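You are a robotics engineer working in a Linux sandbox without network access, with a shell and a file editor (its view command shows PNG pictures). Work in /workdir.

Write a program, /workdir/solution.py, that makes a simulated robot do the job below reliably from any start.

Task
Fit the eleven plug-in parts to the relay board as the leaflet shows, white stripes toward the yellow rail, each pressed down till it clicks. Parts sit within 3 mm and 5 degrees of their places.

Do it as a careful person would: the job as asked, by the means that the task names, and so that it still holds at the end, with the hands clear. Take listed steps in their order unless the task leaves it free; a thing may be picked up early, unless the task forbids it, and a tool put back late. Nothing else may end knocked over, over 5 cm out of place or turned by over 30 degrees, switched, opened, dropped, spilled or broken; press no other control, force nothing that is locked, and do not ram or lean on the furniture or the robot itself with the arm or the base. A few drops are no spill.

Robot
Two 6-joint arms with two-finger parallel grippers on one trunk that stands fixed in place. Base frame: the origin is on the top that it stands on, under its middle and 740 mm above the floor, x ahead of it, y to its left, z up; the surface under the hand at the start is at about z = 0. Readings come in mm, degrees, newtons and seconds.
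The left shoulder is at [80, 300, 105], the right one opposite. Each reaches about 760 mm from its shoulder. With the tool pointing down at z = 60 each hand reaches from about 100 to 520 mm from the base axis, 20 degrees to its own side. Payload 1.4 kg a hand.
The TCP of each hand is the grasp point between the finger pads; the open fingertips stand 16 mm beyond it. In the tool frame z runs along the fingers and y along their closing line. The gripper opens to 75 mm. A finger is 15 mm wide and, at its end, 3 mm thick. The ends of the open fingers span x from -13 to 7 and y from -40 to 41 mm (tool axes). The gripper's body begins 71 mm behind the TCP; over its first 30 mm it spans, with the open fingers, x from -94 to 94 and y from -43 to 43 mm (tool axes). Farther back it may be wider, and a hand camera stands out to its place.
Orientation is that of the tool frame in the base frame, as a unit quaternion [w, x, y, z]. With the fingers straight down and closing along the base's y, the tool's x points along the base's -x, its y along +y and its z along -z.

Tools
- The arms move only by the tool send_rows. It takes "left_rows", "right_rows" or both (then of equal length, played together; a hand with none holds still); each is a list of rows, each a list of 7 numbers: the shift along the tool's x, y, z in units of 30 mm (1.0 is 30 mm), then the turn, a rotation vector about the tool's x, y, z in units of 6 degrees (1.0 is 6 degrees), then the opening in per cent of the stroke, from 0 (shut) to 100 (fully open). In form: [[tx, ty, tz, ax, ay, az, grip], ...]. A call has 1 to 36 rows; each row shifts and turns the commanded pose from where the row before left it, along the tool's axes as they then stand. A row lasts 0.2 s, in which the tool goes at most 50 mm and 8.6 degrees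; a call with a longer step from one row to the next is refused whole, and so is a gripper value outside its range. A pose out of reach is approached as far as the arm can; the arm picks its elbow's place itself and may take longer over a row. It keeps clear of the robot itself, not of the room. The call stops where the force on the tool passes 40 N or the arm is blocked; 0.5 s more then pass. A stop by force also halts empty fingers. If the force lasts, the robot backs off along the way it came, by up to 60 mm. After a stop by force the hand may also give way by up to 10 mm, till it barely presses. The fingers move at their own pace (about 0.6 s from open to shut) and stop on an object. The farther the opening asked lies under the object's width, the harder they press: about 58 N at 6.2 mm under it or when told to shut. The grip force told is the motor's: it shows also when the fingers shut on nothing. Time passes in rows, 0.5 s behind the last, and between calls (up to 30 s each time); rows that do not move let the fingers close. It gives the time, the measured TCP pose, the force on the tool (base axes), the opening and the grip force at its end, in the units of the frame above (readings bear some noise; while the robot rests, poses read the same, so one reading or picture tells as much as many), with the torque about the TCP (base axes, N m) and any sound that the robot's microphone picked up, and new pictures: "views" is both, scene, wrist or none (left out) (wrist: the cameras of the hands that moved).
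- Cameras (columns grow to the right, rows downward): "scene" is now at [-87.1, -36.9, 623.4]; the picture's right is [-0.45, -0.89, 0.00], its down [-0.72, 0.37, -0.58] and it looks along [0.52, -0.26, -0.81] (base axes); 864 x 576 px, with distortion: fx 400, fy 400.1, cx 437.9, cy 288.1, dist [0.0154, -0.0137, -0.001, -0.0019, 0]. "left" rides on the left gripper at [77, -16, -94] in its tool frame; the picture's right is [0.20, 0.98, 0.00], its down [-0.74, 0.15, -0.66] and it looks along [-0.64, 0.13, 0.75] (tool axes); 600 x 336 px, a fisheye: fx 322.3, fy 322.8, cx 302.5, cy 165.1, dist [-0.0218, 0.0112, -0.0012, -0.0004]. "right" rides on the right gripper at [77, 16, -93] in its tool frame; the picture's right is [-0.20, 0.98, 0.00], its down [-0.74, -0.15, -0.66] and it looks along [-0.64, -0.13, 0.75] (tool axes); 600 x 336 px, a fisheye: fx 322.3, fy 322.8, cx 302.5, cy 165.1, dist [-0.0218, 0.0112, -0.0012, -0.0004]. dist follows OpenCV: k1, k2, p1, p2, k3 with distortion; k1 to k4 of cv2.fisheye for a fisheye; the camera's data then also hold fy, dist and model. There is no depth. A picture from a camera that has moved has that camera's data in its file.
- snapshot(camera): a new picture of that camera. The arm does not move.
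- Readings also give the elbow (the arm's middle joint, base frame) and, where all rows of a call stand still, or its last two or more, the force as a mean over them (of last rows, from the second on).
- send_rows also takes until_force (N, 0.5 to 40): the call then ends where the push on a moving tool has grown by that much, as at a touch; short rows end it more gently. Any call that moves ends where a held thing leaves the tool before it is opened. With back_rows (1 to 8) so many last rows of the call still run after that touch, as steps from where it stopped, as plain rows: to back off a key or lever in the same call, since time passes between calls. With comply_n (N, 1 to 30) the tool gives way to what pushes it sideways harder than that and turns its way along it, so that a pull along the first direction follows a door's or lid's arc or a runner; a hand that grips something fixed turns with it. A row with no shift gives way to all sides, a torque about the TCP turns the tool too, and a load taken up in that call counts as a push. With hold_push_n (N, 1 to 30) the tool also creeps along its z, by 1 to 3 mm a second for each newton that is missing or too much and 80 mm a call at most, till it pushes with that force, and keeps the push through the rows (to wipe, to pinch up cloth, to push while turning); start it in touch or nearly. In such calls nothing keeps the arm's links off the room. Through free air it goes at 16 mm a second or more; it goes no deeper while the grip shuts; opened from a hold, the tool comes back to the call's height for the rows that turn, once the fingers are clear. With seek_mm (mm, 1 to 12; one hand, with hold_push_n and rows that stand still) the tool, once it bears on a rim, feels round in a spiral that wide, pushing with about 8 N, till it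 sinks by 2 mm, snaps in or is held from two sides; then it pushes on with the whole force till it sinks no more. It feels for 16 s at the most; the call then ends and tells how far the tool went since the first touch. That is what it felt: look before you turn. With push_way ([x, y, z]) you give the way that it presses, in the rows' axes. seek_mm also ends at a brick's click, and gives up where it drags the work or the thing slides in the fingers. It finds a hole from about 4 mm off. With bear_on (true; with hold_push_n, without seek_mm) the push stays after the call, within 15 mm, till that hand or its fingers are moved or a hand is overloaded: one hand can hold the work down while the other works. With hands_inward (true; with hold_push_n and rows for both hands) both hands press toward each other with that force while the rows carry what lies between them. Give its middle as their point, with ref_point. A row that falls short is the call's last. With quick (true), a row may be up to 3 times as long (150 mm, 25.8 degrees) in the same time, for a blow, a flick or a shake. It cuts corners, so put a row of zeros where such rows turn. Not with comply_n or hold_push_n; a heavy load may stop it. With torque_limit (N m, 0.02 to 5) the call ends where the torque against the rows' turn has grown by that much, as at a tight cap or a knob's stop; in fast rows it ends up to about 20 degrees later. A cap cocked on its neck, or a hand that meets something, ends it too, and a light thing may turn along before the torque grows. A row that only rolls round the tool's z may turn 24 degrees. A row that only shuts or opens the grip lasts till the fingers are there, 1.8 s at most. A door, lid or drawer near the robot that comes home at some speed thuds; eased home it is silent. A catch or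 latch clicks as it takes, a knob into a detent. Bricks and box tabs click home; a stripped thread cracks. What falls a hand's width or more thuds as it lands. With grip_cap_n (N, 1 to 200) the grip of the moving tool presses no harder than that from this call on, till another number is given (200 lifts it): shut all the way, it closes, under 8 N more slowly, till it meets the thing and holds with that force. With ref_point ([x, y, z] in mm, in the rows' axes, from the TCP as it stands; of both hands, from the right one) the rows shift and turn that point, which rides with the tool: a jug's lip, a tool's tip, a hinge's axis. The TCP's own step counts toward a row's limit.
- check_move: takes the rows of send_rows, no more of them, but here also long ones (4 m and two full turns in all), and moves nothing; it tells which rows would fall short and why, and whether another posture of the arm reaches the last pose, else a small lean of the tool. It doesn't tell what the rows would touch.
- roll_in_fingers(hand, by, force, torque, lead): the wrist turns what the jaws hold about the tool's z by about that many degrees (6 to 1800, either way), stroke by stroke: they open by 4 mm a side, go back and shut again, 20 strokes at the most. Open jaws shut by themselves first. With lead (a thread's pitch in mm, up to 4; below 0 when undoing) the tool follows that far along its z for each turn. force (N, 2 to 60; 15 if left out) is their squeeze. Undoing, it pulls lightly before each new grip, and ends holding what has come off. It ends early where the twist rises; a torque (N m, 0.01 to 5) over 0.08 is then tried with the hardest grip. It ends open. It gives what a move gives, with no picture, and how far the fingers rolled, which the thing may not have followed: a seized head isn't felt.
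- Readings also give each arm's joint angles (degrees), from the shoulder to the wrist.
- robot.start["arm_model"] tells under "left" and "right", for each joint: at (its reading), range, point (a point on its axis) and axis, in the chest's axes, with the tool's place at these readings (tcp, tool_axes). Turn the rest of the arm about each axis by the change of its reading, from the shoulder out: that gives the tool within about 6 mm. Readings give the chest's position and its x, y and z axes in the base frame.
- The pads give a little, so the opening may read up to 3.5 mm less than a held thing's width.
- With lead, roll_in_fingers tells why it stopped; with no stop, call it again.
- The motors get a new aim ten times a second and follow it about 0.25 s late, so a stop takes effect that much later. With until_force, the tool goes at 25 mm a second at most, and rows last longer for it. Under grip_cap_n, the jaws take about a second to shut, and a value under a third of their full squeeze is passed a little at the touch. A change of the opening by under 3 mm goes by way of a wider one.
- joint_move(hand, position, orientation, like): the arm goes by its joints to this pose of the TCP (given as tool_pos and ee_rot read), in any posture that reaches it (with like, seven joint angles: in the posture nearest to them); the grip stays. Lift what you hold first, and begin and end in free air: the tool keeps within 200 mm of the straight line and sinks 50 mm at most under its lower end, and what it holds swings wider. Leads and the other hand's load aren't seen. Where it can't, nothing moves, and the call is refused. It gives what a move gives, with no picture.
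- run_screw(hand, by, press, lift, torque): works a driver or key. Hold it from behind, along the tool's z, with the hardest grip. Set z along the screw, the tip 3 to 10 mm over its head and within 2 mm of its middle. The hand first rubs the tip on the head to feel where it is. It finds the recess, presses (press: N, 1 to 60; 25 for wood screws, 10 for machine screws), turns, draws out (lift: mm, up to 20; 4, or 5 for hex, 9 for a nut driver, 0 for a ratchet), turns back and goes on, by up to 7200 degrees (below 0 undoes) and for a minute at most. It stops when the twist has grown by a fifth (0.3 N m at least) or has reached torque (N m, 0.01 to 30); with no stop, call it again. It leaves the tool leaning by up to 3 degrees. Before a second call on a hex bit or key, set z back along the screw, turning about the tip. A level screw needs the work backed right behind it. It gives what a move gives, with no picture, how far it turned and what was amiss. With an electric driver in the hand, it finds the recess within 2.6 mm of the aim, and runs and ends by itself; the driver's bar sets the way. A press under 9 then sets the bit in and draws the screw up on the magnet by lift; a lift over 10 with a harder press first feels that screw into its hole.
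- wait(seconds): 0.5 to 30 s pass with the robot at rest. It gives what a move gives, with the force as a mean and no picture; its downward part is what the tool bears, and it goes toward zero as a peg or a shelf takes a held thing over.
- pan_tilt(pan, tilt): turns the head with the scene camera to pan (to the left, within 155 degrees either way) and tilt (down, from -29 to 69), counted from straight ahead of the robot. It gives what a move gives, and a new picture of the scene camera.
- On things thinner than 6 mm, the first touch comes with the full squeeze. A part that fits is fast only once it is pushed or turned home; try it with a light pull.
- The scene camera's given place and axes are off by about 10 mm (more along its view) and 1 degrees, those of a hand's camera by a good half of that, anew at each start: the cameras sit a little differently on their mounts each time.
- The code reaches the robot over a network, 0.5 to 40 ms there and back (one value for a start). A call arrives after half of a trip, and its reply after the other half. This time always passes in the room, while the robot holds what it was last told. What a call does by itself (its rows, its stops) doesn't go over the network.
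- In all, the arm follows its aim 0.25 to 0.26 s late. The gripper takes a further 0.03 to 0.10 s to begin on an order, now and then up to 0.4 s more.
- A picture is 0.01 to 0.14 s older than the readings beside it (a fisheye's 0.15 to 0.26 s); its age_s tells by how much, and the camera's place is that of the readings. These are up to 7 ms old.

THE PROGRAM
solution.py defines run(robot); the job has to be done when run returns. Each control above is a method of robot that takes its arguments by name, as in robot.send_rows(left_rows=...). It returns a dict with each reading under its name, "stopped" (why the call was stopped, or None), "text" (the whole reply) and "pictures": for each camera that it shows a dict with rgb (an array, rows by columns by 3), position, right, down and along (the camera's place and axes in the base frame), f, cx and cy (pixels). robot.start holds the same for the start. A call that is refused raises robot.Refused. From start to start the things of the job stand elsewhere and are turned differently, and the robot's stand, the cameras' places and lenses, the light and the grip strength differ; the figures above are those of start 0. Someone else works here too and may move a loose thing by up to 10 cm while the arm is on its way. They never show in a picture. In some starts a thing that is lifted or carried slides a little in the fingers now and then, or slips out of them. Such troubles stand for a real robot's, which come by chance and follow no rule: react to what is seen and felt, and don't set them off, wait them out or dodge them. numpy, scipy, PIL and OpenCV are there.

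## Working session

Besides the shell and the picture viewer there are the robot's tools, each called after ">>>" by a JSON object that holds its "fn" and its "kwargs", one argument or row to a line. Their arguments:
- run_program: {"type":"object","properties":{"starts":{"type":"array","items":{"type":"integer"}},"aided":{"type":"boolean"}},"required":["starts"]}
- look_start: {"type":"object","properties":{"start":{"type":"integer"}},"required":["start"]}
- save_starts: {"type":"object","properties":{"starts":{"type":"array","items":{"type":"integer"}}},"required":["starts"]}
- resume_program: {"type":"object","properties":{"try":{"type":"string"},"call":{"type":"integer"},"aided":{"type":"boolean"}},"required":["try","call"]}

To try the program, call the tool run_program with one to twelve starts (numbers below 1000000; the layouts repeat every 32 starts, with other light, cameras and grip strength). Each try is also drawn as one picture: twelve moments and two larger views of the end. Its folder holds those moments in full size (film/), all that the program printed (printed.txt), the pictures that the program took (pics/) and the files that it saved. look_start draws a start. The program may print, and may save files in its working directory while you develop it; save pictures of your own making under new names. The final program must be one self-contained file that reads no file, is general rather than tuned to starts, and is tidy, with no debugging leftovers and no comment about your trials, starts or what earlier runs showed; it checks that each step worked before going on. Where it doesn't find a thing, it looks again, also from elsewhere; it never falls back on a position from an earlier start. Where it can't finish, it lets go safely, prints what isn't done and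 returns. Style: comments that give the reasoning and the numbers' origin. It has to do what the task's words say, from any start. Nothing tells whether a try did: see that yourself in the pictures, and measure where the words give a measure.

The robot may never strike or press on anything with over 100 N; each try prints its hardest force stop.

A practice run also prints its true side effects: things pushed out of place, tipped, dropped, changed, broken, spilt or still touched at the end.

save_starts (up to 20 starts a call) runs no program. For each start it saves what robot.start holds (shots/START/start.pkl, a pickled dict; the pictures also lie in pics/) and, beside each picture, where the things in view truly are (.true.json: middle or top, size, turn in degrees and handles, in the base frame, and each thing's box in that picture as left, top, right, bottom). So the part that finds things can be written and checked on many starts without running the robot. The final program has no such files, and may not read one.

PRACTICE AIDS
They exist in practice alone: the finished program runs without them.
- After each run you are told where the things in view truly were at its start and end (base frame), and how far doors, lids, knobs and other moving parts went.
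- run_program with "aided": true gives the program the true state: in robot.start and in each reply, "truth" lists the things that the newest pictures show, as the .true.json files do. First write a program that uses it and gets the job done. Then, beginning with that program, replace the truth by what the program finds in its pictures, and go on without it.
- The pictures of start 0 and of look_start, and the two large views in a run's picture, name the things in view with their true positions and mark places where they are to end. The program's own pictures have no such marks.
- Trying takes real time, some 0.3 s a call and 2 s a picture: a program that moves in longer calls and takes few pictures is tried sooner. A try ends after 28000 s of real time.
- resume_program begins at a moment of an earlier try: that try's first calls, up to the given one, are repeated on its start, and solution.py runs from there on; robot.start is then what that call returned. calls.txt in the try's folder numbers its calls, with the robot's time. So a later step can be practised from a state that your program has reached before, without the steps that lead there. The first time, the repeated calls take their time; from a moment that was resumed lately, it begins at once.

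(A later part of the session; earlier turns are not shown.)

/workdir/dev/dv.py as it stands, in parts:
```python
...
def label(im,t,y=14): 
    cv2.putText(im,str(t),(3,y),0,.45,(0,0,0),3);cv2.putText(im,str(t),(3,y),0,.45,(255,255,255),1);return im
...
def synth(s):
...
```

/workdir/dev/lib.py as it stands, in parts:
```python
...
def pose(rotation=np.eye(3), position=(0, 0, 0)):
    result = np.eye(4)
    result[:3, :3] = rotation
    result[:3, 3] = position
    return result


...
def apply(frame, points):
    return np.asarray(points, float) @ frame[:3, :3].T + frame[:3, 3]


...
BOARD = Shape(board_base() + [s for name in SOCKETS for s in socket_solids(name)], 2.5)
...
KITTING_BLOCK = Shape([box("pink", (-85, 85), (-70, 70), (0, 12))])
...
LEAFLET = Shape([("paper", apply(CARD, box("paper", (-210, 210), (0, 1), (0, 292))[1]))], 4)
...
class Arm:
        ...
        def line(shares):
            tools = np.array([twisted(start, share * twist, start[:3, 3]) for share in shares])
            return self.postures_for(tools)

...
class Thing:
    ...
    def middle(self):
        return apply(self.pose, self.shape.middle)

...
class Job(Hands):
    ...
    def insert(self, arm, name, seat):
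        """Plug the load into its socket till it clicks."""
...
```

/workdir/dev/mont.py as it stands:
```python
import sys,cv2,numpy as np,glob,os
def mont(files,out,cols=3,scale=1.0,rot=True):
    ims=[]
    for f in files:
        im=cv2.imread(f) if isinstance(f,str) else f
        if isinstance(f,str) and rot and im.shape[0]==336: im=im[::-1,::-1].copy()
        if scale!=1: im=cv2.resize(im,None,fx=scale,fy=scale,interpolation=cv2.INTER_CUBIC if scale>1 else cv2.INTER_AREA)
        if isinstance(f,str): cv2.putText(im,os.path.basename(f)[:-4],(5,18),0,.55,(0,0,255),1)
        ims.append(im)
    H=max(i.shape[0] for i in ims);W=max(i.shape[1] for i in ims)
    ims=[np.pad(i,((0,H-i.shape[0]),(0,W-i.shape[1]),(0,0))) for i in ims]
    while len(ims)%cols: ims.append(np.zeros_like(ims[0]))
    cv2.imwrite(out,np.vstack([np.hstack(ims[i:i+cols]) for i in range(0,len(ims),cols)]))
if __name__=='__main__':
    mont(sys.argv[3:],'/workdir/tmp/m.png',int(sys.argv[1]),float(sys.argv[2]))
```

```bash
cd /workdir; cat src/60_cell.py src/20_models.py; cat dev/dv.py
```

```text
# --------------------------------------------------------------------- the work place

def attitude(pitch, tilt, spin):
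    """Tool axes at heading 0: fingers pitched outward, tilted sideways, and spun about themselves."""
    return about_y(-pitch) @ about_x(tilt) @ np.diag([-1.0, 1, -1]) @ about_z(spin)


ATTITUDES = np.array([attitude(*angles) for angles in itertools.product(
    range(-30, 76, 15), range(-45, 46, 15), range(-110, 111, 22))])
LEANING = np.array([attitude(pitch, 0, spin) for pitch in (-42, -20, 0, 25, 45) for spin in (-90, 0, 90)])
BENCH_GRID = np.stack(np.meshgrid(np.arange(-100, 950, 10.0), np.arange(-1100, 800, 10.0), 0.0,
                                  indexing="ij"), -1)[:, :, 0]


def arm_blocks(arm, posture):
    tool, joints, _ = arm.chain(posture)
    return ([post(*arm.base[:2], 48, 165), Block(tool, (-94, -62, -100), (5, 62, 16), 3),
             rod(joints[5], apply(tool, (-44, 0, -100)), 42),
             rod(apply(tool, (-20, 0, -125)), apply(tool, palm_spheres(arm.hand)[-1, :3]), 22)]
            + [rod(joints[i], joints[i + 1], 48) for i in (1, 2, 3)])


class Cell:
    """The robot together with what it has seen of its work place."""

    # No part stands higher than this (a relay is 38 mm tall); the hands travel above it.
    PART_HEIGHT = 40.0

    def __init__(self, robot):
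        self.robot = robot
        self.arms = {hand: Arm(robot, hand) for hand in BASES}
        self.survey = Survey(self.arms)
        self.tints, self.bare = {}, np.zeros(BENCH_GRID.shape[:2], bool)
        self.board = self.leaflet = self.wall = None
        self.clear_now, self.seen_unclearly, self.calibrated = self.bare, False, set()
        self.kitting, self.spots, self.parts, self.fitted = [], [], [], {}

    # ---- pictures

    def develop(self, data, arm=None):
        """A camera's data as a picture with a calibrated pose and balanced colours."""
        picture = Picture(data, arm)
        self.survey.place(picture)
        if self.tints.get(picture.camera) is None:
            # The strip between the arms' bases is bench; the scene camera then shows the rest.
            x, y = BENCH_GRID[..., 0], BENCH_GRID[..., 1]
            bench = self.bare if arm else (x > 85) & (x < 330) & (np.abs(y) < 260)
            self.tints[picture.camera] = picture.bench_tint(BENCH_GRID[bench])
        tint = self.tints[picture.camera]
        picture.balance(log_chroma(BENCH_COLOUR) if tint is None else tint)
        if not arm:
            pixels = picture.project(BENCH_GRID)
            picture.bare = picture.shows(pixels) & (likeness(picture.sample(picture.rgb, pixels), "bench") > 0.5)
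            self.bare |= picture.bare
        return picture

    def snap(self, arm):
        """A picture of a hand's camera. Each sight of the board improves the calibration."""
        arm.come_to_rest()
        picture = self.develop(self.robot.snapshot(camera=arm.hand)["pictures"][arm.hand], arm)
        corners = apply(self.board.pose, BOARD.corners)
        in_view = picture.shows(picture.project(corners)) & ((corners - picture.eye) @ picture.pose[:3, 2] > 0)
        if arm in self.calibrated and not arm.load and in_view.mean() > 0.25:
            fit = Fit([picture], BOARD, self.board.pose, stiffness(5, 1), (10, 7, 4, 2, 2), self.bodies([self.board]))
            if fit.share > 0.5 and fit.matched > 120:
                self.survey.add(picture, fit, self.board)
                self.survey.solve([picture], wary=True)
        return picture

    def overlook(self, point):
        """A picture of the scene camera, turned toward a point on the bench."""
        tilt = np.degrees(np.arctan2(620, np.hypot(*point[:2]) + 85))
        reply = self.robot.pan_tilt(pan=float(heading_of(point)), tilt=float(min(tilt, 68)))
        return self.develop(reply["pictures"]["scene"])

    # ---- obstacles

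    def obstacles(self, arm, without=(), alone=False):
        """Blocks for all that stands on the bench, the wall, and the rest of the robot. `alone`
        takes the other arm to be drawn back by then."""
        board, leaflet, doubt = self.board.pose, self.leaflet.pose, self.leaflet.doubt
        neck = twisted(np.eye(4), self.survey.stands["scene"], np.zeros(3))
        blocks = [post(*neck[:2, 3], 56, 60), post(*neck[:2, 3], 32, 130), rod(*apply(neck, [(0, 0, 96), (-178, 0, 600)]), 26),
                  *(Block(pose(each.stand[:3, :3], each.base), (-38, -102, -50), (38, 102, 20))
                    for each in self.arms.values()),
                  Block(board, (-1500, self.wall, -100), (1500, self.wall + 500, 1500), 12),
                  Block(leaflet @ CARD, (-210, 0, 0), (210, 12, 296), doubt),
                  Block(leaflet, (-210 - doubt, -96.5, -50), (210 + doubt, 96.5 + doubt, 3)),
                  Block(leaflet, (-100, 0, 0), (100, 96.5, 200), doubt)]
        sideways = np.array([1, 1, 0]) * self.board.doubt
        blocks += [Block(board, low - sideways, high + sideways) for low, high in BOARD_LIMITS]
        blocks += [thing.block() for thing in (*self.kitting, *self.parts, *self.fitted.values(), *self.spots)
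                   if thing not in without]
        for other in self.arms.values():
            if other is not arm:
                blocks += arm_blocks(other, PARKED[other.hand] if alone else other.posture)
        return blocks

    def bodies(self, without=()):
        return [thing.body for thing in (self.board, self.leaflet, *self.kitting, *self.parts, *self.fitted.values())
                if thing not in without]

    def ground(self, points):
        """Height of the flat surface under each point: bench, kitting block, plate or PCB."""
        heights = np.zeros(np.shape(points)[:-1])
        slabs = [(self.board.pose, (147, 90), 4), (self.board.pose, (125, 88), PCB_TOP)]
        for frame, half, top in slabs + [(block.pose, (85, 70), 12) for block in self.kitting]:
            local = np.abs((points[..., :2] - frame[:2, 3]) @ frame[:2, :2])
            heights = np.where((local[..., 0] < half[0]) & (local[..., 1] < half[1]), top, heights)
        return heights

    def room(self, arm, without=(), travel=False, alone=False):
        return Room(arm, self.obstacles(arm, without, alone) + [flat_top(self.PART_HEIGHT if travel else 0)])

    def bare_places(self):
        """Free places on the bench where the hands can stand in the most attitudes: one for
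        each arm, and two for both."""
        inner = cv2.erode(self.bare.astype(np.uint8), np.ones((7, 7))) > 0
        points = BENCH_GRID[::3, ::3][inner[::3, ::3]]
        blocks = self.obstacles(None, alone=True)
        free = gaps(blocks, points[:, None] + UP, np.zeros(1), 90).min(1)
        points, free = points[free > 40], free[free > 40]
        scopes = []
        for arm in self.arms.values():
            headings = np.array([about_z(heading_of(point - arm.base)) for point in points])
            tools = np.tile(np.eye(4), (len(points), len(LEANING), 1, 1))
            tools[..., :3, :3] = headings[:, None] @ LEANING
            tools[..., :3, 3] = points[:, None] + 14 * UP - 8 * tools[..., :3, 2]
            costs = hold_costs(self.room(arm, alone=True), tools, 30.0, 5)
            scopes.append((1 / costs).sum(1) * (1 + free / 90))
        places = []
        for scope in (*scopes, *[np.minimum(*scopes) + 0.1 * np.sqrt(np.prod(scopes, 0))] * 2):
            scope = scope * np.all([np.linalg.norm(points - place, axis=1) > 80 for place in places] + [scope > 0], 0)
            if scope.any():
                places.append(points[scope.argmax()])
        return places

    # ---- moving

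    def way_to(self, arm, posture, opening=None, alone=False):
        wide = arm.load.width if arm.load else max(arm.opening if opening is None else opening, arm.width)
        if arm.spare(posture) < 0 or own_gaps(arm, posture[None], wide)[0] < 0:
            return None
        room = self.room(arm, travel=True, alone=alone)
        return room.route(arm.posture, posture, wide, arm.load and arm.load.spheres)

    def can_go(self, arm, posture, opening=None):
        return self.way_to(arm, posture, opening, alone=True) is not None

    def go(self, arm, posture, opening=None):
        """Swing to a posture by a free way, and come to rest there."""
        for other in self.arms.values():
            if other is not arm and not other.parked:
                self.park(other)
        arm.parked = False
        for _ in range(3):
            way = self.way_to(arm, posture, opening)
            if way is None:
                raise Setback("no free way")
            arrived = arm.swing(way, opening=opening, rest=1)
            self.check_grip(arm)
            if arrived:
                return
            if arm.reply["stopped"]:
                break
        raise Setback(f"the {arm.hand} arm did not arrive: {arm.reply['stopped']}")

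    def check_grip(self, arm):
        """If the part has left the fingers, it is sought under them."""
        load = arm.load
        if load and (arm.width < min(4, load.width - 5) or "left the" in (arm.reply["stopped"] or "")):
            arm.load = None
            self.spots.append(Spot(load.kind.colour, arm.tool[:3, 3] * [1, 1, 0] + 12 * UP, 500))
            raise Setback(f"the {load.kind.name} has slipped out")

    def park(self, arm):
        way = self.room(arm, travel=True).route(arm.posture, PARKED[arm.hand], STROKE)
        if way is None or not arm.swing(way, opening=STROKE):
            raise Setback(f"the {arm.hand} arm cannot be drawn back")
        arm.parked = True

    def viewpoints(self, arm, point, distances, above=0.2):
        """Free postures in which the camera sees a point `above` (radians) the picture's middle,
        clear of the open fingers. Gives them with the unit vectors from the point to the camera,
        and with a merit for a near and open view."""
        mount = self.survey.mount(arm.hand)
        sight = mount[:3, :3] @ [0, -np.sin(above), np.cos(above)]
        axes = about_z(heading_of(point - arm.base)) @ ATTITUDES
        tools = np.tile(np.eye(4), (len(distances), len(axes), 1, 1))
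        tools[..., :3, :3] = axes
        for row, distance in zip(tools, distances):
            row[:, :3, 3] = point - axes @ (mount[:3, 3] + distance * sight)
        tools = tools.reshape(-1, 4, 4)
        postures, toward = arm.postures_for(tools), -tools[:, :3, :3] @ sight
        ranges = np.repeat(distances, len(axes))
        keep = np.flatnonzero((arm.spare(postures) > 7) & (toward[:, 2] > 0.3))
        # Close to the point the line of sight may graze things; it is less open then.
        blocks = [block for block in self.obstacles(arm, alone=True) if block.distance(point) > 2]
        lines = point + toward[keep, None] * np.linspace(20, 130, 12)[:, None]
        openness = gaps(blocks, lines, np.zeros(12), 15).min(1)
        free = (openness > 0) & (self.room(arm, travel=True, alone=True).clearance(postures[keep], STROKE) > 10)
        free &= own_gaps(arm, postures[keep], STROKE) > 16
        keep = keep[free]
        return postures[keep], toward[keep], 4 * openness[free] - 0.4 * ranges[keep]

    # ---- calibration

    def find_fixtures(self, picture):
        """Board, leaflet and wall from a scene picture, as far as they show."""
        # A whole board scores 1.6 to 1.9 and a whole leaflet 1.4 to 1.8.
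        if self.board is None:
            frame, score = find_pattern(picture, BOARD_PATTERN, np.array([350.0, -100]), 400,
                                        np.arange(-180, 180, 7.5))
            if score < 1.0:
                return
            self.board = Thing("board", BOARD, frame, doubt=15)
        fit = Fit([picture], BOARD, self.board.pose, stiffness(25, 2), (5, 4, 3, 2, 2))
        if fit.share > 0.4:
            self.survey.add(picture, fit, self.board)
            self.survey.solve([picture])
        yaws = heading_of(self.board.pose[:, 0]) + np.arange(-30, 31, 5)
        frame, score = find_pattern(picture, LEAFLET_PATTERN, apply(self.board.pose, (0, 270, 0)), 250, yaws)
        if score > 1.0:
            self.leaflet = Thing("leaflet", LEAFLET, frame, doubt=self.board.doubt + 8)
        if self.leaflet:
            # Where the wall's foot is hidden, take it to be right behind the leaflet.
            behind = apply(inverse(self.board.pose) @ self.leaflet.pose, (0, 96.5, 0))[1]
            self.wall = wall_distance(picture, self.board.pose) or self.wall or behind

    def sight_fingers(self, picture):
        """The fingers' outline tells how the camera sits on its mount. True if it was found."""
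        fit = fit_fingers(picture)
        if fit.share > 0.4:
            self.survey.add(picture, fit)
            self.survey.solve([picture])
        return fit.share > 0.4

    def sight_board(self, picture):
        """Fit the board in a hand's picture and add that to the survey; None if it fails."""
        others = self.bodies([self.board])
        prior = stiffness(20, 4)
        fit = Fit([picture], BOARD, self.board.pose, prior, (6, 4, 2, 2), others)
        if fit.share < 0.55:
            yaws = heading_of(self.board.pose[:, 0]) + np.arange(-12, 13, 4)
            frame, _ = find_pattern(picture, BOARD_PATTERN, self.board.pose[:3, 3], 70, yaws)
            again = Fit([picture], BOARD, frame, prior, (16, 12, 9, 6, 4, 3, 2, 2), others)
            fit = max(fit, again, key=lambda f: f.matched)
        if fit.share < 0.45 or fit.matched < 60:
            return None
        self.survey.add(picture, fit, self.board)
        self.survey.solve([picture])
        return fit

    def calibrate(self, arm, count):
        """Look at the board in postures that differ as much as they can."""
        postures, toward, merit = self.viewpoints(arm, apply(self.board.pose, (0, 0, PCB_TOP + 10)), (220, 290), 0.1)
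        merit = 100 * toward[:, 2] + merit / 2
        used, seen = np.empty((0, 6)), 0
        while seen < count and len(used) < min(count + 4, len(postures)):
            novelty = np.linalg.norm((postures[:, None] - used) * [2, 1, 1, 1, 1, 0.5], axis=2)
            posture = postures[np.argmax(merit + novelty.min(1, initial=200) * (seen > 0)
                                         - 1000 * (novelty < 15).any(1))]
            used = np.vstack([used, posture])
            if not self.can_go(arm, posture, STROKE):
                continue
            self.go(arm, posture, STROKE)
            picture = self.snap(arm)
            if len(used) <= 2:
                self.sight_fingers(picture)
            seen += self.sight_board(picture) is not None
        if seen < 2:
            raise Setback(f"the {arm.hand} hand's camera cannot make out the board")
        return seen

# ------------------------------------------------------------------------ the hardware
# The measures below were taken from close pictures of the board, the parts and the fingers.
# Board frame: origin on the bench under the board's middle, x to the right when the yellow
# rail is in front, y away from the rail.

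PCB_TOP = 24.0
# name: x, y, half width, half depth, rim above the PCB, material
SOCKETS = {
    "K1": (-84, 46, 12.7, 15.75, 15.4, "black"), "K2": (-34, 46, 12.7, 15.75, 15.4, "black"),
    "K3": (16, 46, 12.7, 15.75, 15.4, "black"), "K4": (66, 46, 12.7, 15.75, 15.4, "black"),
    "F1": (-84, -6, 16.7, 6.75, 15.4, "black"), "F2": (-28, -6, 16.7, 6.75, 15.4, "black"),
    "U1": (36, -6, 22.45, 14.95, 16.0, "beige"), "BZ1": (98, -12, 13.0, 16.45, 15.8, "beige"),
    "X1": (-84, -56, 10.0, 6.85, 9.0, "header"), "X2": (-24, -56, 17.5, 6.85, 9.0, "header"),
    "X3": (40, -56, 12.5, 6.85, 9.0, "header")}
SOCKET_FLOOR = PCB_TOP + 8.3
# The slots in the sockets' floors, by the socket's first letter: x, y, half length.
SLOTS = {"K": [(0, 9, 2.6), (-5.5, 1, 2.6), (5.5, 1, 2.6), (-5.5, -9, 2.6), (5.5, -9, 2.6)],
         "F": [(-8, 0, 4.7), (8, 0, 4.7)], "U": [(0, 7.9, 8.1), (0, -7.9, 15.7)],
         "B": [(0, 7, 2.1), (-5, -6, 2.1), (5, -6, 2.1)], "X": []}


def board_base():
    """The fixture's plate, the PCB and the two rails."""
    return [box("steel", (-147, 147), (-90, 90), (0, 4)),
            box("pcb", (-124.6, 124.6), (-78, 78), (PCB_TOP - 1.6, PCB_TOP)),
            box("rail", (-125, 125), (-88, -78), (4, PCB_TOP + 0.4)),
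            box("steel", (-125, 125), (78, 88), (4, PCB_TOP + 0.1))]


def socket_solids(name):
    """Four walls that slope inward at the top, a floor, and its slots."""
    x, y, wide, deep, rim, material = SOCKETS[name]
    profile = [(0, PCB_TOP), (0, PCB_TOP + rim), (2, PCB_TOP + rim - 3), (2, PCB_TOP)]
    solids = []
    for side in (-1, 1):
        for signs in ([(-1, side), (1, side)], [(side, -1), (side, 1)]):
            solids.append((material, np.array([[x + a * (wide - inset), y + b * (deep - inset), z]
                                               for a, b in signs for inset, z in profile])))
    if SLOTS[name[0]]:
        solids.append(box(material, span(x, wide - 2), span(y, deep - 2), (PCB_TOP, SOCKET_FLOOR)))
    return solids + [box("hole", span(x + a, half), span(y + b, 0.9),
                         (SOCKET_FLOOR - 1, SOCKET_FLOOR + 0.05)) for a, b, half in SLOTS[name[0]]]


BOARD = Shape(board_base() + [s for name in SOCKETS for s in socket_solids(name)], 2.5)
# Boxes that hold all of the board: plate, PCB with rails, the two clamps, and the sockets.
BOARD_LIMITS = ([((-147, -90, -10), (147, 90, 4)), ((-125, -88, 0), (125, 88, PCB_TOP + 0.4)),
                 ((-143, -62, 0), (-118, -36, PCB_TOP + 8)), ((118, -62, 0), (143, -36, PCB_TOP + 8))]
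                + [((x - wide, y - deep, 0), (x + wide, y + deep, PCB_TOP + rim))
                   for x, y, wide, deep, rim, _ in SOCKETS.values()])
KITTING_BLOCK = Shape([box("pink", (-85, 85), (-70, 70), (0, 12))])
# The leaflet is a card that leans back by 25 degrees from the front edge of its flat foot.
CARD = pose(about_x(-25), (0, -96.5, 0))
LEAFLET = Shape([("paper", apply(CARD, box("paper", (-210, 210), (0, 1), (0, 292))[1]))], 4)

# Tool frame: z along the fingers, y along their closing line, the camera on the +x side.
# Sections of a finger from its tip backward: z, back x, front x, inner y, outer y.
FINGER_SECTIONS = [(13.9, -6.6, 5.4, 0, 2.9), (-13.2, -29.6, 5.7, 0.8, 7.5),
                   (-50.8, -63.6, 5.8, 3.2, 23.2), (-64.3, -63.6, 4.9, 3.2, 24.1)]
FINGERTIP = 16.0


@functools.lru_cache(None)
def finger_shape(opening):
    solids = []
    for side in (-1, 1):
        rings = [[[x, side * (y + opening / 2), z] for x in (back, front) for y in (inner, outer)]
                 for z, back, front, inner, outer in FINGER_SECTIONS]
        solids += [("finger", np.vstack(pair)) for pair in zip(rings, rings[1:])]
    return Shape(solids)
import os,sys,pickle,json,glob,time
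os.environ['OMP_NUM_THREADS']='1';os.environ['OPENBLAS_NUM_THREADS']='1'
sys.path.insert(0,'/workdir/dev');os.chdir('/workdir')
from lib import *
import lib
from mont import mont
np.set_printoptions(precision=2,suppress=True,linewidth=200)
def shot(s): return pickle.load(open(f'/workdir/shots/{s}/start.pkl','rb'))
def truth(s):
    seen={}
    for c in ['scene','right','left']:
        for th in json.load(open(f'/workdir/shots/{s}/pics/000_{c}.true.json'))['things']: seen.setdefault((th['name'],tuple(th['centre'])),th)
    return list(seen.values())
def show(P,pts=(),sc=2,crop=None,gamma=.8):
    im=P.rgb;o=np.zeros(2)
    if crop is not None:
        c,r=crop;o=np.round(c).astype(int)-r
        im=np.pad(im,((2*r,2*r),(2*r,2*r),(0,0)))[max(0,o[1]+2*r):max(0,o[1]+4*r),max(0,o[0]+2*r):max(0,o[0]+4*r)]
        if im.shape[:2]!=(2*r,2*r): im=np.zeros((2*r,2*r,3),np.float32)
    im=cv2.resize(im[:,:,::-1],None,fx=sc,fy=sc,interpolation=cv2.INTER_CUBIC)
    im=np.clip((np.maximum(im,0)/255.)**gamma*255,0,255).astype(np.uint8)
    for uv,col in zip(pts,[(0,0,255),(255,0,255),(0,255,255),(255,255,0)]*9):
        for u in np.reshape(uv,(-1,2))-o:
            if np.abs(u).max()<5000:cv2.circle(im,(int((u[0]+.5)*sc*16-8),int((u[1]+.5)*sc*16-8)),12,col,-1,cv2.LINE_AA,4)
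    return im
def outline(P,S,T,others=()):
    e=Edges(P,S,T,others);return P.project(apply(T,e.local))
def label(im,t,y=14): 
    cv2.putText(im,str(t),(3,y),0,.45,(0,0,0),3);cv2.putText(im,str(t),(3,y),0,.45,(255,255,255),1);return im
def rec(run): return pickle.load(open(f'/workdir/runs/{run}/rec.pkl','rb'))
def pic(d,tints=None):
    P=Picture.__new__(Picture);P.__dict__.update(d);P.fingers=[];P.weighed=False
    if P.camera!='scene':P.finger_shape=finger_shape(round(P.width,1));P.fingers=[(P.finger_shape,P.tool)]
    if tints:P.balance(tints[P.camera])
    return P
class Stub:
    def __init__(s,start):s.start=start;s.truth=None
def cell_of(D):
    c=Cell(Stub(D['start']))
    for h in c.arms:c.arms[h].errors=D['errors'][h].copy()
    c.survey.mounts={k:v.copy() for k,v in D['mounts'].items()};c.tints=D['tints']
    c.board=Thing('board',BOARD,D['board'],doubt=2);c.leaflet=Thing('l',LEAFLET,D['leaflet'],doubt=5);c.wall=D['wall']
    return c
RUNS8=[f'008_start{s}' for s in(1,2,6,18,21,31)]
def part_views(runs=RUNS8):
    out=[]
    for run in runs:
        D=rec(run)
        for i,p in enumerate(D['pics']):
            if isinstance(p['tag'],tuple):
                P=pic(p,D['tints']);P.run=run;P.i=i;P.t=p['tag'][1];P.c=np.array(P.t['centre']);out.append(P)
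    return out
NAME={'plug-in buzzer':'buzzer','three-way terminal block':'3-way terminal block','four-way terminal block':'4-way terminal block','six-way terminal block':'6-way terminal block'}
def kind_of(t):return KINDS[NAME.get(t['name'],t['name'])]
def kinds_like(k):return [q for q in KINDS.values() if q.colour==k.colour]
def wire(P,k,T):
    S=k.shape;pts=apply(T,S.edge_points);d=np.linalg.norm(pts-P.eye,axis=1)
    return P.project(pts[cast([(S,T)],P.eye,unit(pts-P.eye))[0]>d-.5])
def stream(path):
    f=open(path,'rb')
    while True:
        try:yield pickle.load(f)
        except EOFError:return
def calls(run):return {c[0]:c[1:] for c in stream(f'/workdir/runs/{run}/calls.pkl')}
def notes(run):return list(stream(f'/workdir/runs/{run}/notes.pkl'))
def P_(run,no):
    d=pickle.load(open(f'/workdir/runs/{run}/p/{no}.pkl','rb'));P=pic(d);P.balance(d['tint'] if d['tint'] is not None else log_chroma(BENCH_COLOUR));return P
def shapeof(n):return {'kitting block':KITTING_BLOCK,'leaflet':LEAFLET,'board':BOARD}.get(n) or KINDS[n].shape
def load_state(path):
    class U(pickle.Unpickler):
        def persistent_load(s,i):return None if i[0]=='robot' else getattr(lib,i[1]) if i[0]=='g' else KINDS[i[1]] if i[0]=='kind' else KINDS[i[1]].shape
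        def find_class(s,m,n):return ValueError if n=='Refused' else getattr(lib,n) if hasattr(lib,n) and not m.startswith(('numpy','collections','builtins')) else super().find_class(m,n)
    return U(open('/workdir/runs/'+path.replace('_','_start',1),'rb')).load()
FAM=[(335,-300,-90),(335,-200,-90),(449.1,-187.4,-45),(378.3,-187.4,-45),(378.3,-116.7,-45),(378.3,-258.1,-45)]
def placed(k,c,yaw,way=0,level=0):
    R=about_z(yaw)@k.lying[way];return pose(R,np.r_[c[:2],level]-[*(R@k.shape.middle)[:2],(k.shape.hull@R[2]).min()])
def synth(s):
    "a cell built from the truth of a layout (nominal calibration); lying parts get a guessed side"
    c=Job(Stub(shot(s)));T=truth(s)
    ks=[t for t in T if t['name']=='kitting block'];c.kitting=[Thing('kitting block',KITTING_BLOCK,pose(about_z(t['yaw']),(*t['centre'][:2],0)),doubt=1.5) for t in ks]
    f=BOARDS[s];c.board=Thing('board',BOARD,pose(about_z(f[2]),(*f[:2],0)),doubt=1)
    L=[t for t in T if t['name']=='leaflet']
    lf=pose(about_z(L[0]['yaw']),(*L[0]['centre'][:2],0)) if L else c.board.pose@pose(position=(0,300,0))
    c.leaflet=Thing('leaflet',LEAFLET,lf,doubt=5);c.wall=apply(inverse(c.board.pose)@lf,(0,96.5,0))[1]+30
    for t in T:
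        if t['name'] in('kitting block','leaflet') or 'board' in t['name']:continue
        k=kind_of(t);way=0 if t['tilt']<20 else 5 if t['tilt']>160 else min(range(1,5),key=lambda w:abs(apply(placed(k,np.zeros(3),0,w),k.shape.middle)[2]-t['centre'][2]))
        c.parts.append(Thing(k,k.shape,placed(k,np.array(t['centre']),t['yaw'],way),True,1))
    for a in c.arms.values():a.read=PARKED[a.hand].copy();a.parked=True
    x,y=BENCH_GRID[...,0],BENCH_GRID[...,1];c.bare=c.on_bench(BENCH_GRID)&(x>60)
    return c
def board_of(s):
    p=Job(Stub(shot(s)));p.first_look();return min(FAM,key=lambda f:np.linalg.norm(p.board.pose[:2,3]-f[:2]))
if os.path.exists('/workdir/dev/boards.pkl'):BOARDS=pickle.load(open('/workdir/dev/boards.pkl','rb'))
```

```bash
cd /workdir; export OMP_NUM_THREADS=1 OPENBLAS_NUM_THREADS=1; cat tmp/d6.py; cat dev/exp_fr.py; grep -h "push .*False" runs/02*/log.txt | cut -c1-220 | head -30; grep -h "pop" runs/0*/log.txt | head; cat src/46_room.py
```

```text
import sys;sys.path.insert(0,'/workdir/dev')
from dv import *
for s in (21,18,29,16,10,30,27,25,19,22,15,2,3,31):
    c=synth(s);arm=c.arms['right']
    for p in c.parts:
        r=np.linalg.norm((p.middle-arm.base)[:2])
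        if r>670 and p.middle[1]<0:
            t=time.time();G=rough_grasps(c.room(arm,[p],alone=True),p)
            print(s,p.kind.name,int(r),p.middle,len(G),G and ('%.1f'%G[0][0],G[0][1][:3,2],G[0][1][:3,0],G[0][2]),'%.1f'%(time.time()-t))
def run(robot):
    robot=Rec(robot);c,x=restore(robot,'027_start19/state371.pkl');robot.n=371
    for a in c.arms.values():a.take(robot.start)
    arm=c.arms['right']
    def where(name,p):
        robot.snapshot(camera='right');t=[t for t in robot.truth if name in t['name'] and np.linalg.norm(p-t['centre'])<70];return (np.array(t[0]['centre']),t[0]['tilt']) if t else (np.zeros(3),0)
    try:
        for kn,name in(('blue relay','blue relay'),):
          part=c.known(KINDS[kn]);sign=1
          for lean,spin,F,op in ((0,90,4,0),(0,90,4,0),(30,90,4,0),(30,90,4,0),(45,90,4,0),(45,90,4,0),(60,90,4,0),(60,90,4,0),(60,-90,4,0),(60,-90,4,0),(30,0,4,0),(30,0,4,0),(55,70,4,0),(55,70,4,0),(55,110,4,0),(55,110,4,0)):
           try:
            head=heading_of(part.middle-arm.base);axes=about_z(head)@attitude(lean,0,spin)
            corners=axes@np.array([(x,y,FINGERTIP-1) for x in(-6.6,5.4) for y in(-2.9,2.9)]).T;w=np.exp(-corners[2:]/.7)
            P,m=drag_points(part,np.zeros(3));top=P[m.argmax()]
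            tool=pose(axes,top-(corners*w).sum(1)/w.sum())
            shift=15*sign*about_z(head)[:,0];sign=-sign
            c.reach_for(arm,part,shifted(tool,3*UP),0.0);a=where(name,part.middle);t0=arm.tool
            start=shifted(arm.tool,-3*UP);shares=np.r_[0,0,0,np.linspace(0,1,6)]
            arm.bear([shifted(start,s*shift) for s in shares],[-F*UP+.5*F*unit(shift)*(s>0) for s in shares],(0,0,FINGERTIP))
            gone=(arm.tool-t0)[:3,3];f=arm.force;c.leave(arm,[part]);b=where(name,part.middle)
            log('TEST',lean,spin,F,'tool',gone,'%.1f'%(gone@unit(shift)),'part',b[0]-a[0],'%.1f'%((b[0]-a[0])@unit(shift)),b[1]-a[1],f)
            part.pose=shifted(part.pose,(b[0]-a[0])*[1,1,0])
           except Setback as e:log(e);part=c.known(KINDS[kn])
    except Exception:log(traceback.format_exc())
  push 75 buzzer False 3:7.3 o3:7.1 7:6.6 12:6.0 o3:7.1 7:6.5 12:6.0 o3:7.1 7:6.3 12:6.1 end [-1.9  0.8  6.   0.1  0.4  0.4] F [ 2.3 -0.7 18.8] z [ 0. -0. -1.]
  push 92 buzzer False 3:8.4 o3:8.2 7:7.4 12:7.0 o3:8.0 7:7.4 12:6.9 o3:7.6 7:7.6 12:7.0 end [-4.1  1.5  6.9  1.3  0.  -0.4] F [ 0.9  1.2 17.3] z [ 0. -0. -1.]
  push 110 buzzer False 3:8.5 o3:8.6 7:7.8 12:7.2 o3:7.7 7:7.4 12:7.1 o3:8.1 7:7.7 12:7.1 end [-0.8  0.9  7.1  0.8  0.  -0.4] F [ 1.2 -0.4 18.5] z [-0.  0. -1.]
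  push 1469 6-way terminal block False 3:8.7 o3:8.0 7:7.4 12:7.0 o3:8.3 7:7.7 12:7.2 o3:8.2 7:7.5 12:7.0 end [-2.5  2.   7.   1.1 -0.1 -0.1] F [ 1.3 -0.4 16.8] z [-0.  0. -1.]
  push 134 buzzer False 3:8.0 o3:8.0 7:7.4 12:6.9 o3:7.7 7:7.2 12:6.4 o3:7.4 7:7.3 12:6.9 end [ 3.5 -1.1  6.9 -0.5 -1.4 -0.1] F [ 2.2  0.  17.2] z [-0.  0. -1.]
  push 154 buzzer False 3:8.0 o3:8.0 7:7.4 12:7.1 o3:7.6 7:7.4 12:6.7 o3:6.0 7:5.6 12:5.1 end [-4.6 -5.   5.2 -1.1 -0.2 -0. ] F [-2.2 -1.5 12.8] z [-0.  0. -1.]
  push 171 buzzer False 3:7.6 o3:7.8 7:7.0 12:6.6 o3:7.5 7:7.1 12:6.7 o3:7.5 7:6.8 12:6.8 end [ 3.8 -1.8  6.9 -0.6 -1.1  0.6] F [-1.5 -0.9 14.8] z [-0.  0. -1.]
  push 435 3-way terminal block False 3:3.2 o3:-1.8 7:-3.3 12:-4.0 17:-4.9 22:-5.4 27:-9.2 o3:-2.5 7:-3.7 12:-4.4 17:-5.0 22:-5.6 27:-8.4 o3:-2.1 7:-3.8 12:-4.4 17:-4.9 22:-5.4 27:-8.2 end [-17.9 -17.5  -7.6  -3.8   4.8 
  push 461 3-way terminal block False 3:2.0 o3:0.2 7:-2.0 12:-4.3 17:-5.0 22:-5.6 27:-9.8 o3:-2.4 7:-3.5 12:-4.1 17:-4.6 22:-5.4 27:-8.9 o3:-2.3 7:-3.1 12:-3.7 17:-4.5 22:-5.0 27:-8.3 end [-18.9 -14.6  -7.7  -3.9   4.2  
  push 489 3-way terminal block False 3:0.5 o3:0.1 7:-3.5 12:-4.4 17:-5.3 22:-5.9 27:-10.1 o3:-2.5 7:-3.1 12:-4.1 17:-4.5 22:-5.2 27:-8.6 o3:-2.5 7:-3.4 12:-4.0 17:-4.5 22:-5.2 27:-8.6 end [-18.8 -15.3  -8.   -3.7   4.4 
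  push 96 buzzer False 3:6.6 o3:6.8 7:5.7 12:5.0 17:4.5 22:3.9 27:1.9 o3:6.6 7:5.5 12:4.8 17:4.2 22:3.6 27:1.1 o3:6.2 7:5.2 12:4.7 17:4.0 22:2.5 27:1.4 end [ 1.1 -2.   1.5 -1.2 -0.2  0.6] F [-4.1 -0.2 24.2] z [ 0.2 -0.1 
  push 198 red fuse False 3:6.8 o3:5.4 7:2.5 12:-1.9 17:2.2 22:1.8 27:1.5 o3:1.6 7:-0.4 12:-2.6 17:1.9 22:0.0! 27:-0.1 o3:-0.1 7:-1.2 12:-3.2 17:0.2 22:-0.2 27:-0.7 end [-1.  -1.  -1.   0.2  1.2 -0. ] F [-4.9 -1.8  2.1] 
  push 403 blue relay False 3:8.4 o3:8.4 7:7.8 12:7.3 o3:8.5 7:7.9 12:7.1 o3:8.3 7:7.6 12:7.1 end [ 4.3 -1.8  7.1 -0.4 -0.9  0.2] F [ 2.   0.6 14.9] z [-0.  0. -1.]
   ! 9 {'heard': 'pop'}
   ! 16 {'heard': 'pop'}
   ! 22 {'heard': 'pop'}
    pop at 20
   ! 53 {'heard': 'pop'}
    pop at 16
   ! 85 {'heard': 'pop'}
    pop at 20
   ! 108 {'heard': 'pop'}
    pop at 16

# ------------------------------------------------------------------- keeping clear

def finger_spheres(opening):
    """Rows of x, y, z, radius in the tool frame that fill both fingers."""
    sections = np.array(FINGER_SECTIONS[::-1])
    spheres = []
    for z in (FINGERTIP - 1.5, 10, 5, -1, -8, -16, -26, -37, -50, -62):
        back, front, inner, outer = (np.interp(z, sections[:, 0], c) for c in sections.T[1:])
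        radius = (outer - inner) / 2
        count = max(3, int((front - back) / (2 * radius + 1)) + 1)
        spheres += [(x, side * (opening + inner + outer) / 2, z, radius) for side in (-1, 1)
                    for x in np.linspace(back + radius, front - radius, count)]
    return np.array(spheres)


def palm_spheres(hand):
    """The gripper's rail plate and motor, and the camera on its rod."""
    side = -1 if hand == "left" else 1
    plate = [(x, y, -79, 10) for x in np.linspace(-84, -4, 5) for y in np.linspace(-35, 35, 5)]
    motor = [(-44, 0, z, 36) for z in (-112, -140, -168)] + [(-84, 0, -100, 18)]
    rod = [(-20 + 100 * s, side * 18 * s, -125 + 12 * s, 8) for s in np.linspace(0.2, 0.9, 5)]
    return np.array(plate + motor + rod + [(88, side * 18, -107, 19)], float)


# The rail plate's far edge, where it is felt to touch a surface when the hand leans that way.
HEEL = np.array([(-92, y, -69, 10) for y in np.linspace(-38, 38, 5)])


def shape_spheres(shape, frame):
    """Points on a part's edges, to stand for it while it is carried."""
    ticks = [np.linspace(a, b, 5) for a, b in zip(shape.low, shape.high)]
    grid = np.array(list(itertools.product(*ticks)))
    rim = grid[((grid == shape.low) | (grid == shape.high)).sum(1) >= 2]
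    nearest = np.linalg.norm(rim[:, None] - shape.corners, axis=2).argmin(1)
    points = np.where(shape.distance(rim)[:, None] < 0.5, rim, shape.corners[nearest])
    points = np.unique(apply(frame, points).round(2), axis=0)
    return np.c_[points, np.zeros(len(points))]


def link_spheres(joints):
    """Centres and radii of spheres along the upper arm, the forearm and the wrist."""
    shares = np.array([0.3, 0.5, 0.7, 0.85, 1])[:, None]
    centres = [joints[..., i:i + 1, :] * (1 - shares) + joints[..., i + 1:i + 2, :] * shares
               for i in (1, 2)] + [joints[..., 4:5, :]]
    return np.concatenate(centres, -2), np.array([38] * 4 + [50] + [42] * 5 + [45.0])


class Block:
    """An obstacle: a box, swollen by a radius and by the doubt about its place."""

    def __init__(self, frame, low, high, swell=0.0):
        self.axes, self.swell = frame[:3, :3], swell
        self.middle = apply(frame, (np.array(low) + high) / 2)
        self.half = (np.array(high) - low) / 2

    def distance(self, points):
        beyond = np.abs((points - self.middle) @ self.axes) - self.half
        outside = np.sqrt((np.maximum(beyond, 0) ** 2).sum(-1))
        return outside + np.minimum(beyond.max(-1), 0) - self.swell


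def post(x, y, radius, top):
    return Block(pose(position=(x, y, 0)), (0, 0, -100), (0, 0, top - radius), radius)


def rod(start, end, radius):
    line = np.subtract(end, start)
    return Block(pose(axes_along(unit(line)), start), (0, 0, 0), (0, 0, np.linalg.norm(line)), radius)


def gaps(blocks, centres, radii, most):
    """The gap between each row of spheres and each block; gaps over `most` read as `most`."""
    result = np.full((len(centres), len(blocks)), float(most))
    if len(centres):
        middles = centres.mean(1)
        reach = (np.linalg.norm(centres - middles[:, None], axis=2) + radii).max() + most
        for column, block in enumerate(blocks):
            near = np.flatnonzero(block.distance(middles) < reach)
            if len(near):
                result[near, column] = np.minimum((block.distance(centres[near]) - radii).min(1), most)
    return result


def carried(tools, spheres):
    return spheres[:, :3] @ np.swapaxes(tools[..., :3, :3], -1, -2) + tools[..., None, :3, 3]


def base_blocks(hand):
    """An arm's base plate and column, as thick as the robot takes them to be."""
    return [Block(pose(position=BASES[hand]), (-17, -92, 0), (17, 92, 51), 17), post(*BASES[hand][:2], 55, 158)]


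@functools.cache
def rest_of_robot(hand):
    """The neck, which slants back to the head, and the other arm as it is parked."""
    other = next(name for name in BASES if name != hand)
    joints = chain(other, PARKED[other])[1]
    return [post(-5, 0, 57, 112), rod((0, 0, 96), (-178, 0, 600), 26), *base_blocks(other),
            rod(joints[1], joints[2], 62), rod(joints[2], joints[3], 62)]


def own_gaps(arm, postures, opening):
    """How far the arm is from where the robot stops it short of itself. The robot reckons by its
    readings, and with thick sizes; these are from check_move, and good to about 10 mm."""
    tools, joints, _ = chain(arm.hand, arm.readings_for(postures))
    fingers, palm = finger_spheres(opening)[::3], palm_spheres(arm.hand)
    spheres = np.vstack([fingers, palm])
    thickness = np.r_[np.full(len(fingers), 47), np.where(palm[:, 2] > -80, 56, 34)]
    centres, upper = carried(tools, spheres), (joints[:, 2] - joints[:, 1])[:, None]
    offsets = centres - joints[:, None, 1]
    share = np.clip((offsets * upper).sum(-1, keepdims=True) / UPPER_ARM ** 2, 0, 1)
    plate, column = (block.distance(centres) for block in base_blocks(arm.hand))
    folded = np.min([np.linalg.norm(offsets - share * upper, axis=-1) - thickness, plate,
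                     column + 12 * (thickness == 47)], 0) - spheres[:, 3]
    links, radii = link_spheres(joints)
    result = np.min([folded.min(1), gaps(rest_of_robot(arm.hand), links, radii, 40).min(1),
                     gaps(rest_of_robot(arm.hand), centres, spheres[:, 3] + 6 * (thickness == 56), 40).min(1)], 0)
    # Where the robot has refused a posture, the sizes were off by that much round about it.
    for refused, error in arm.refusals:
        result -= error * np.exp(-(((postures - refused) / 25) ** 2).sum(1))
    return result


def flat_top(height):
    return Block(np.eye(4), (-3000, -3000, -500), (3000, 3000, height))


class Room:
    """What one arm has to keep clear of."""

    # The fingertips may come close to things, as they are where the camera is most exact; the
    # rest of the hand and the arm keep this much more distance. Gaps over FAR do not matter.
    PALM_MARGIN, ARM_MARGIN, FAR = 3.0, 10.0, 40.0

    def __init__(self, arm, blocks):
        self.arm, self.blocks = arm, blocks
        self.palm = np.vstack([HEEL, palm_spheres(arm.hand)])

    def gaps(self, postures, opening, load=None, most=FAR):
        """For each posture, the gap to each block; `load` are the spheres of a carried part."""
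        tools, joints, _ = self.arm.chain(postures)
        fingers = finger_spheres(opening) if load is None else np.vstack([finger_spheres(opening), load])
        groups = [(carried(tools, fingers), fingers[:, 3]),
                  (carried(tools, self.palm), self.palm[:, 3] + self.PALM_MARGIN)]
        links, radii = link_spheres(joints)
        groups += [(links[:, part], radii[part] + self.ARM_MARGIN) for part in (slice(5), slice(5, None))]
        return np.min([gaps(self.blocks, *group, most) for group in groups], 0)

    def clearance(self, postures, opening, load=None, most=FAR):
        """The smallest gap in each posture; negative also where the robot would refuse it."""
        result = self.gaps(postures, opening, load, most).min(1, initial=most)
        return np.where(own_gaps(self.arm, postures, opening) > 2, result, -1) if len(postures) else result

    def route(self, start, goal, opening, load=None, margin=10.0):
        """Postures to swing through from start to goal, or None. A way costs its length, and
        more where it is close to things. Near its ends it may be as tight as the ends are."""
        stations = [start, goal]
        for end in (start, goal):
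            drawn_back = np.r_[end[0], -15, 100, 55, 0, end[5]]
            stations += [end + [swing, -lift, 0, 0, 0, 0] for swing, lift in ((0, 5), (0, 12), (0, 25), (-9, 6), (9, 6))]
            stations += [end + [0, -12, 14, 0, 0, 0], end + [0, 0, -15, -10, 0, 0],
                         (end + drawn_back) / 2 - [0, 8, 0, 0, 0, 0], drawn_back, drawn_back * [1, 1, 1, 1, 1, 0]]
        stations = np.array(stations)
        lengths = np.linalg.norm((stations[:, None] - stations) * [1, 1, 1, 0.5, 0.5, 0.3], axis=2) + 4

        def all_gaps(postures):
            return np.c_[self.gaps(postures, opening, load), own_gaps(self.arm, postures, opening) - 5]

        at_ends, tcps = all_gaps(stations[:2]), self.arm.chain(stations[:2])[0][:, :3, 3]

        @functools.cache
        def cost(i, j):
            postures = np.linspace(stations[i], stations[j], int(lengths[i, j] / 2) + 2)
            found = all_gaps(postures)
            gone = np.linalg.norm(self.arm.chain(postures)[0][:, None, :3, 3] - tcps, axis=2)
            if (found < np.minimum((at_ends - 2.5 + 0.1 * gone[..., None]).min(1), margin)).any():
                return np.inf
            return lengths[i, j] * (1 + 4 * (((1 - found / self.FAR) ** 2).max(1)).mean())

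        # A leg is first queued at its length alone, and looked at only when its turn comes.
        queue, done = [(0.0, 0.0, True, [0])], set()
        while queue:
            _, spent, priced, way = heapq.heappop(queue)
            here = way[-1]
            if here in done:
                continue
            if not priced:
                spent += cost(*way[-2:])
                if spent < np.inf:
                    heapq.heappush(queue, (spent + lengths[here, 1] - 4, spent, True, way))
            elif here == 1:
                return list(stations[way[1:]])
            else:
                done.add(here)
                for station in set(range(len(stations))) - done:
                    if station == 1 or self.arm.spare(stations[station]) > 2:
                        hope = spent + lengths[here, station] + lengths[station, 1] - 4
                        heapq.heappush(queue, (hope, spent, False, way + [station]))
        return None
```

```bash
cd /workdir; export OMP_NUM_THREADS=1 OPENBLAS_NUM_THREADS=1; cat > tmp/e1.py <<'E'
import sys;sys.path.insert(0,'/workdir/dev')
from dv import *
ims=[]
COL={'black':(40,40,40),'purple':(160,60,130),'red':(0,0,220),'yellow':(0,220,220),'blue':(220,80,0),'orange':(0,130,255),'green':(0,170,0)}
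for s in (21,18,29,16,10,30,27,25,19,22,15,2):
    c=synth(s);im=np.full((450,500,3),235,np.uint8)
    f=lambda p:(np.c_[p[:,0]-400,-(p[:,1])-150+0*p[:,0]]*1.0).astype(np.int32)
    def poly(P,col):cv2.fillConvexPoly(im,cv2.convexHull(f(P)),col)
    poly(apply(c.board.pose,BOARD.corners),(150,190,150))
    poly(apply(c.leaflet.pose,LEAFLET.corners),(255,255,255))
    for k in c.kitting:poly(apply(k.pose,KITTING_BLOCK.corners),(190,170,230))
    for p in c.parts:
        poly(apply(p.pose,p.shape.hull),COL[p.kind.colour])
        if p.pose[2,2]<.5:cv2.circle(im,tuple(f(p.middle[None])[0].tolist()),3,(255,255,255),-1)
    for r in(600,650,700,750):cv2.circle(im,(60-400,150),r,(120,120,120),1)
    W=apply(c.board.pose,np.array([(-900,c.wall,0),(900,c.wall,0.)]));a,b=f(W);cv2.line(im,tuple(a.tolist()),tuple(b.tolist()),(0,0,0),2)
    ims.append(label(im,s))
cv2.imwrite('tmp/m.png',np.vstack([np.hstack(ims[i:i+4]) for i in(0,4,8)])[::1])
E
python3 tmp/e1.py && python3 -c "
import cv2;im=cv2.imread('/workdir/tmp/m.png');cv2.imwrite('/workdir/tmp/m.png',cv2.resize(im,None,fx=.8,fy=.8,interpolation=cv2.INTER_AREA))"
```

```text
(no output)
```

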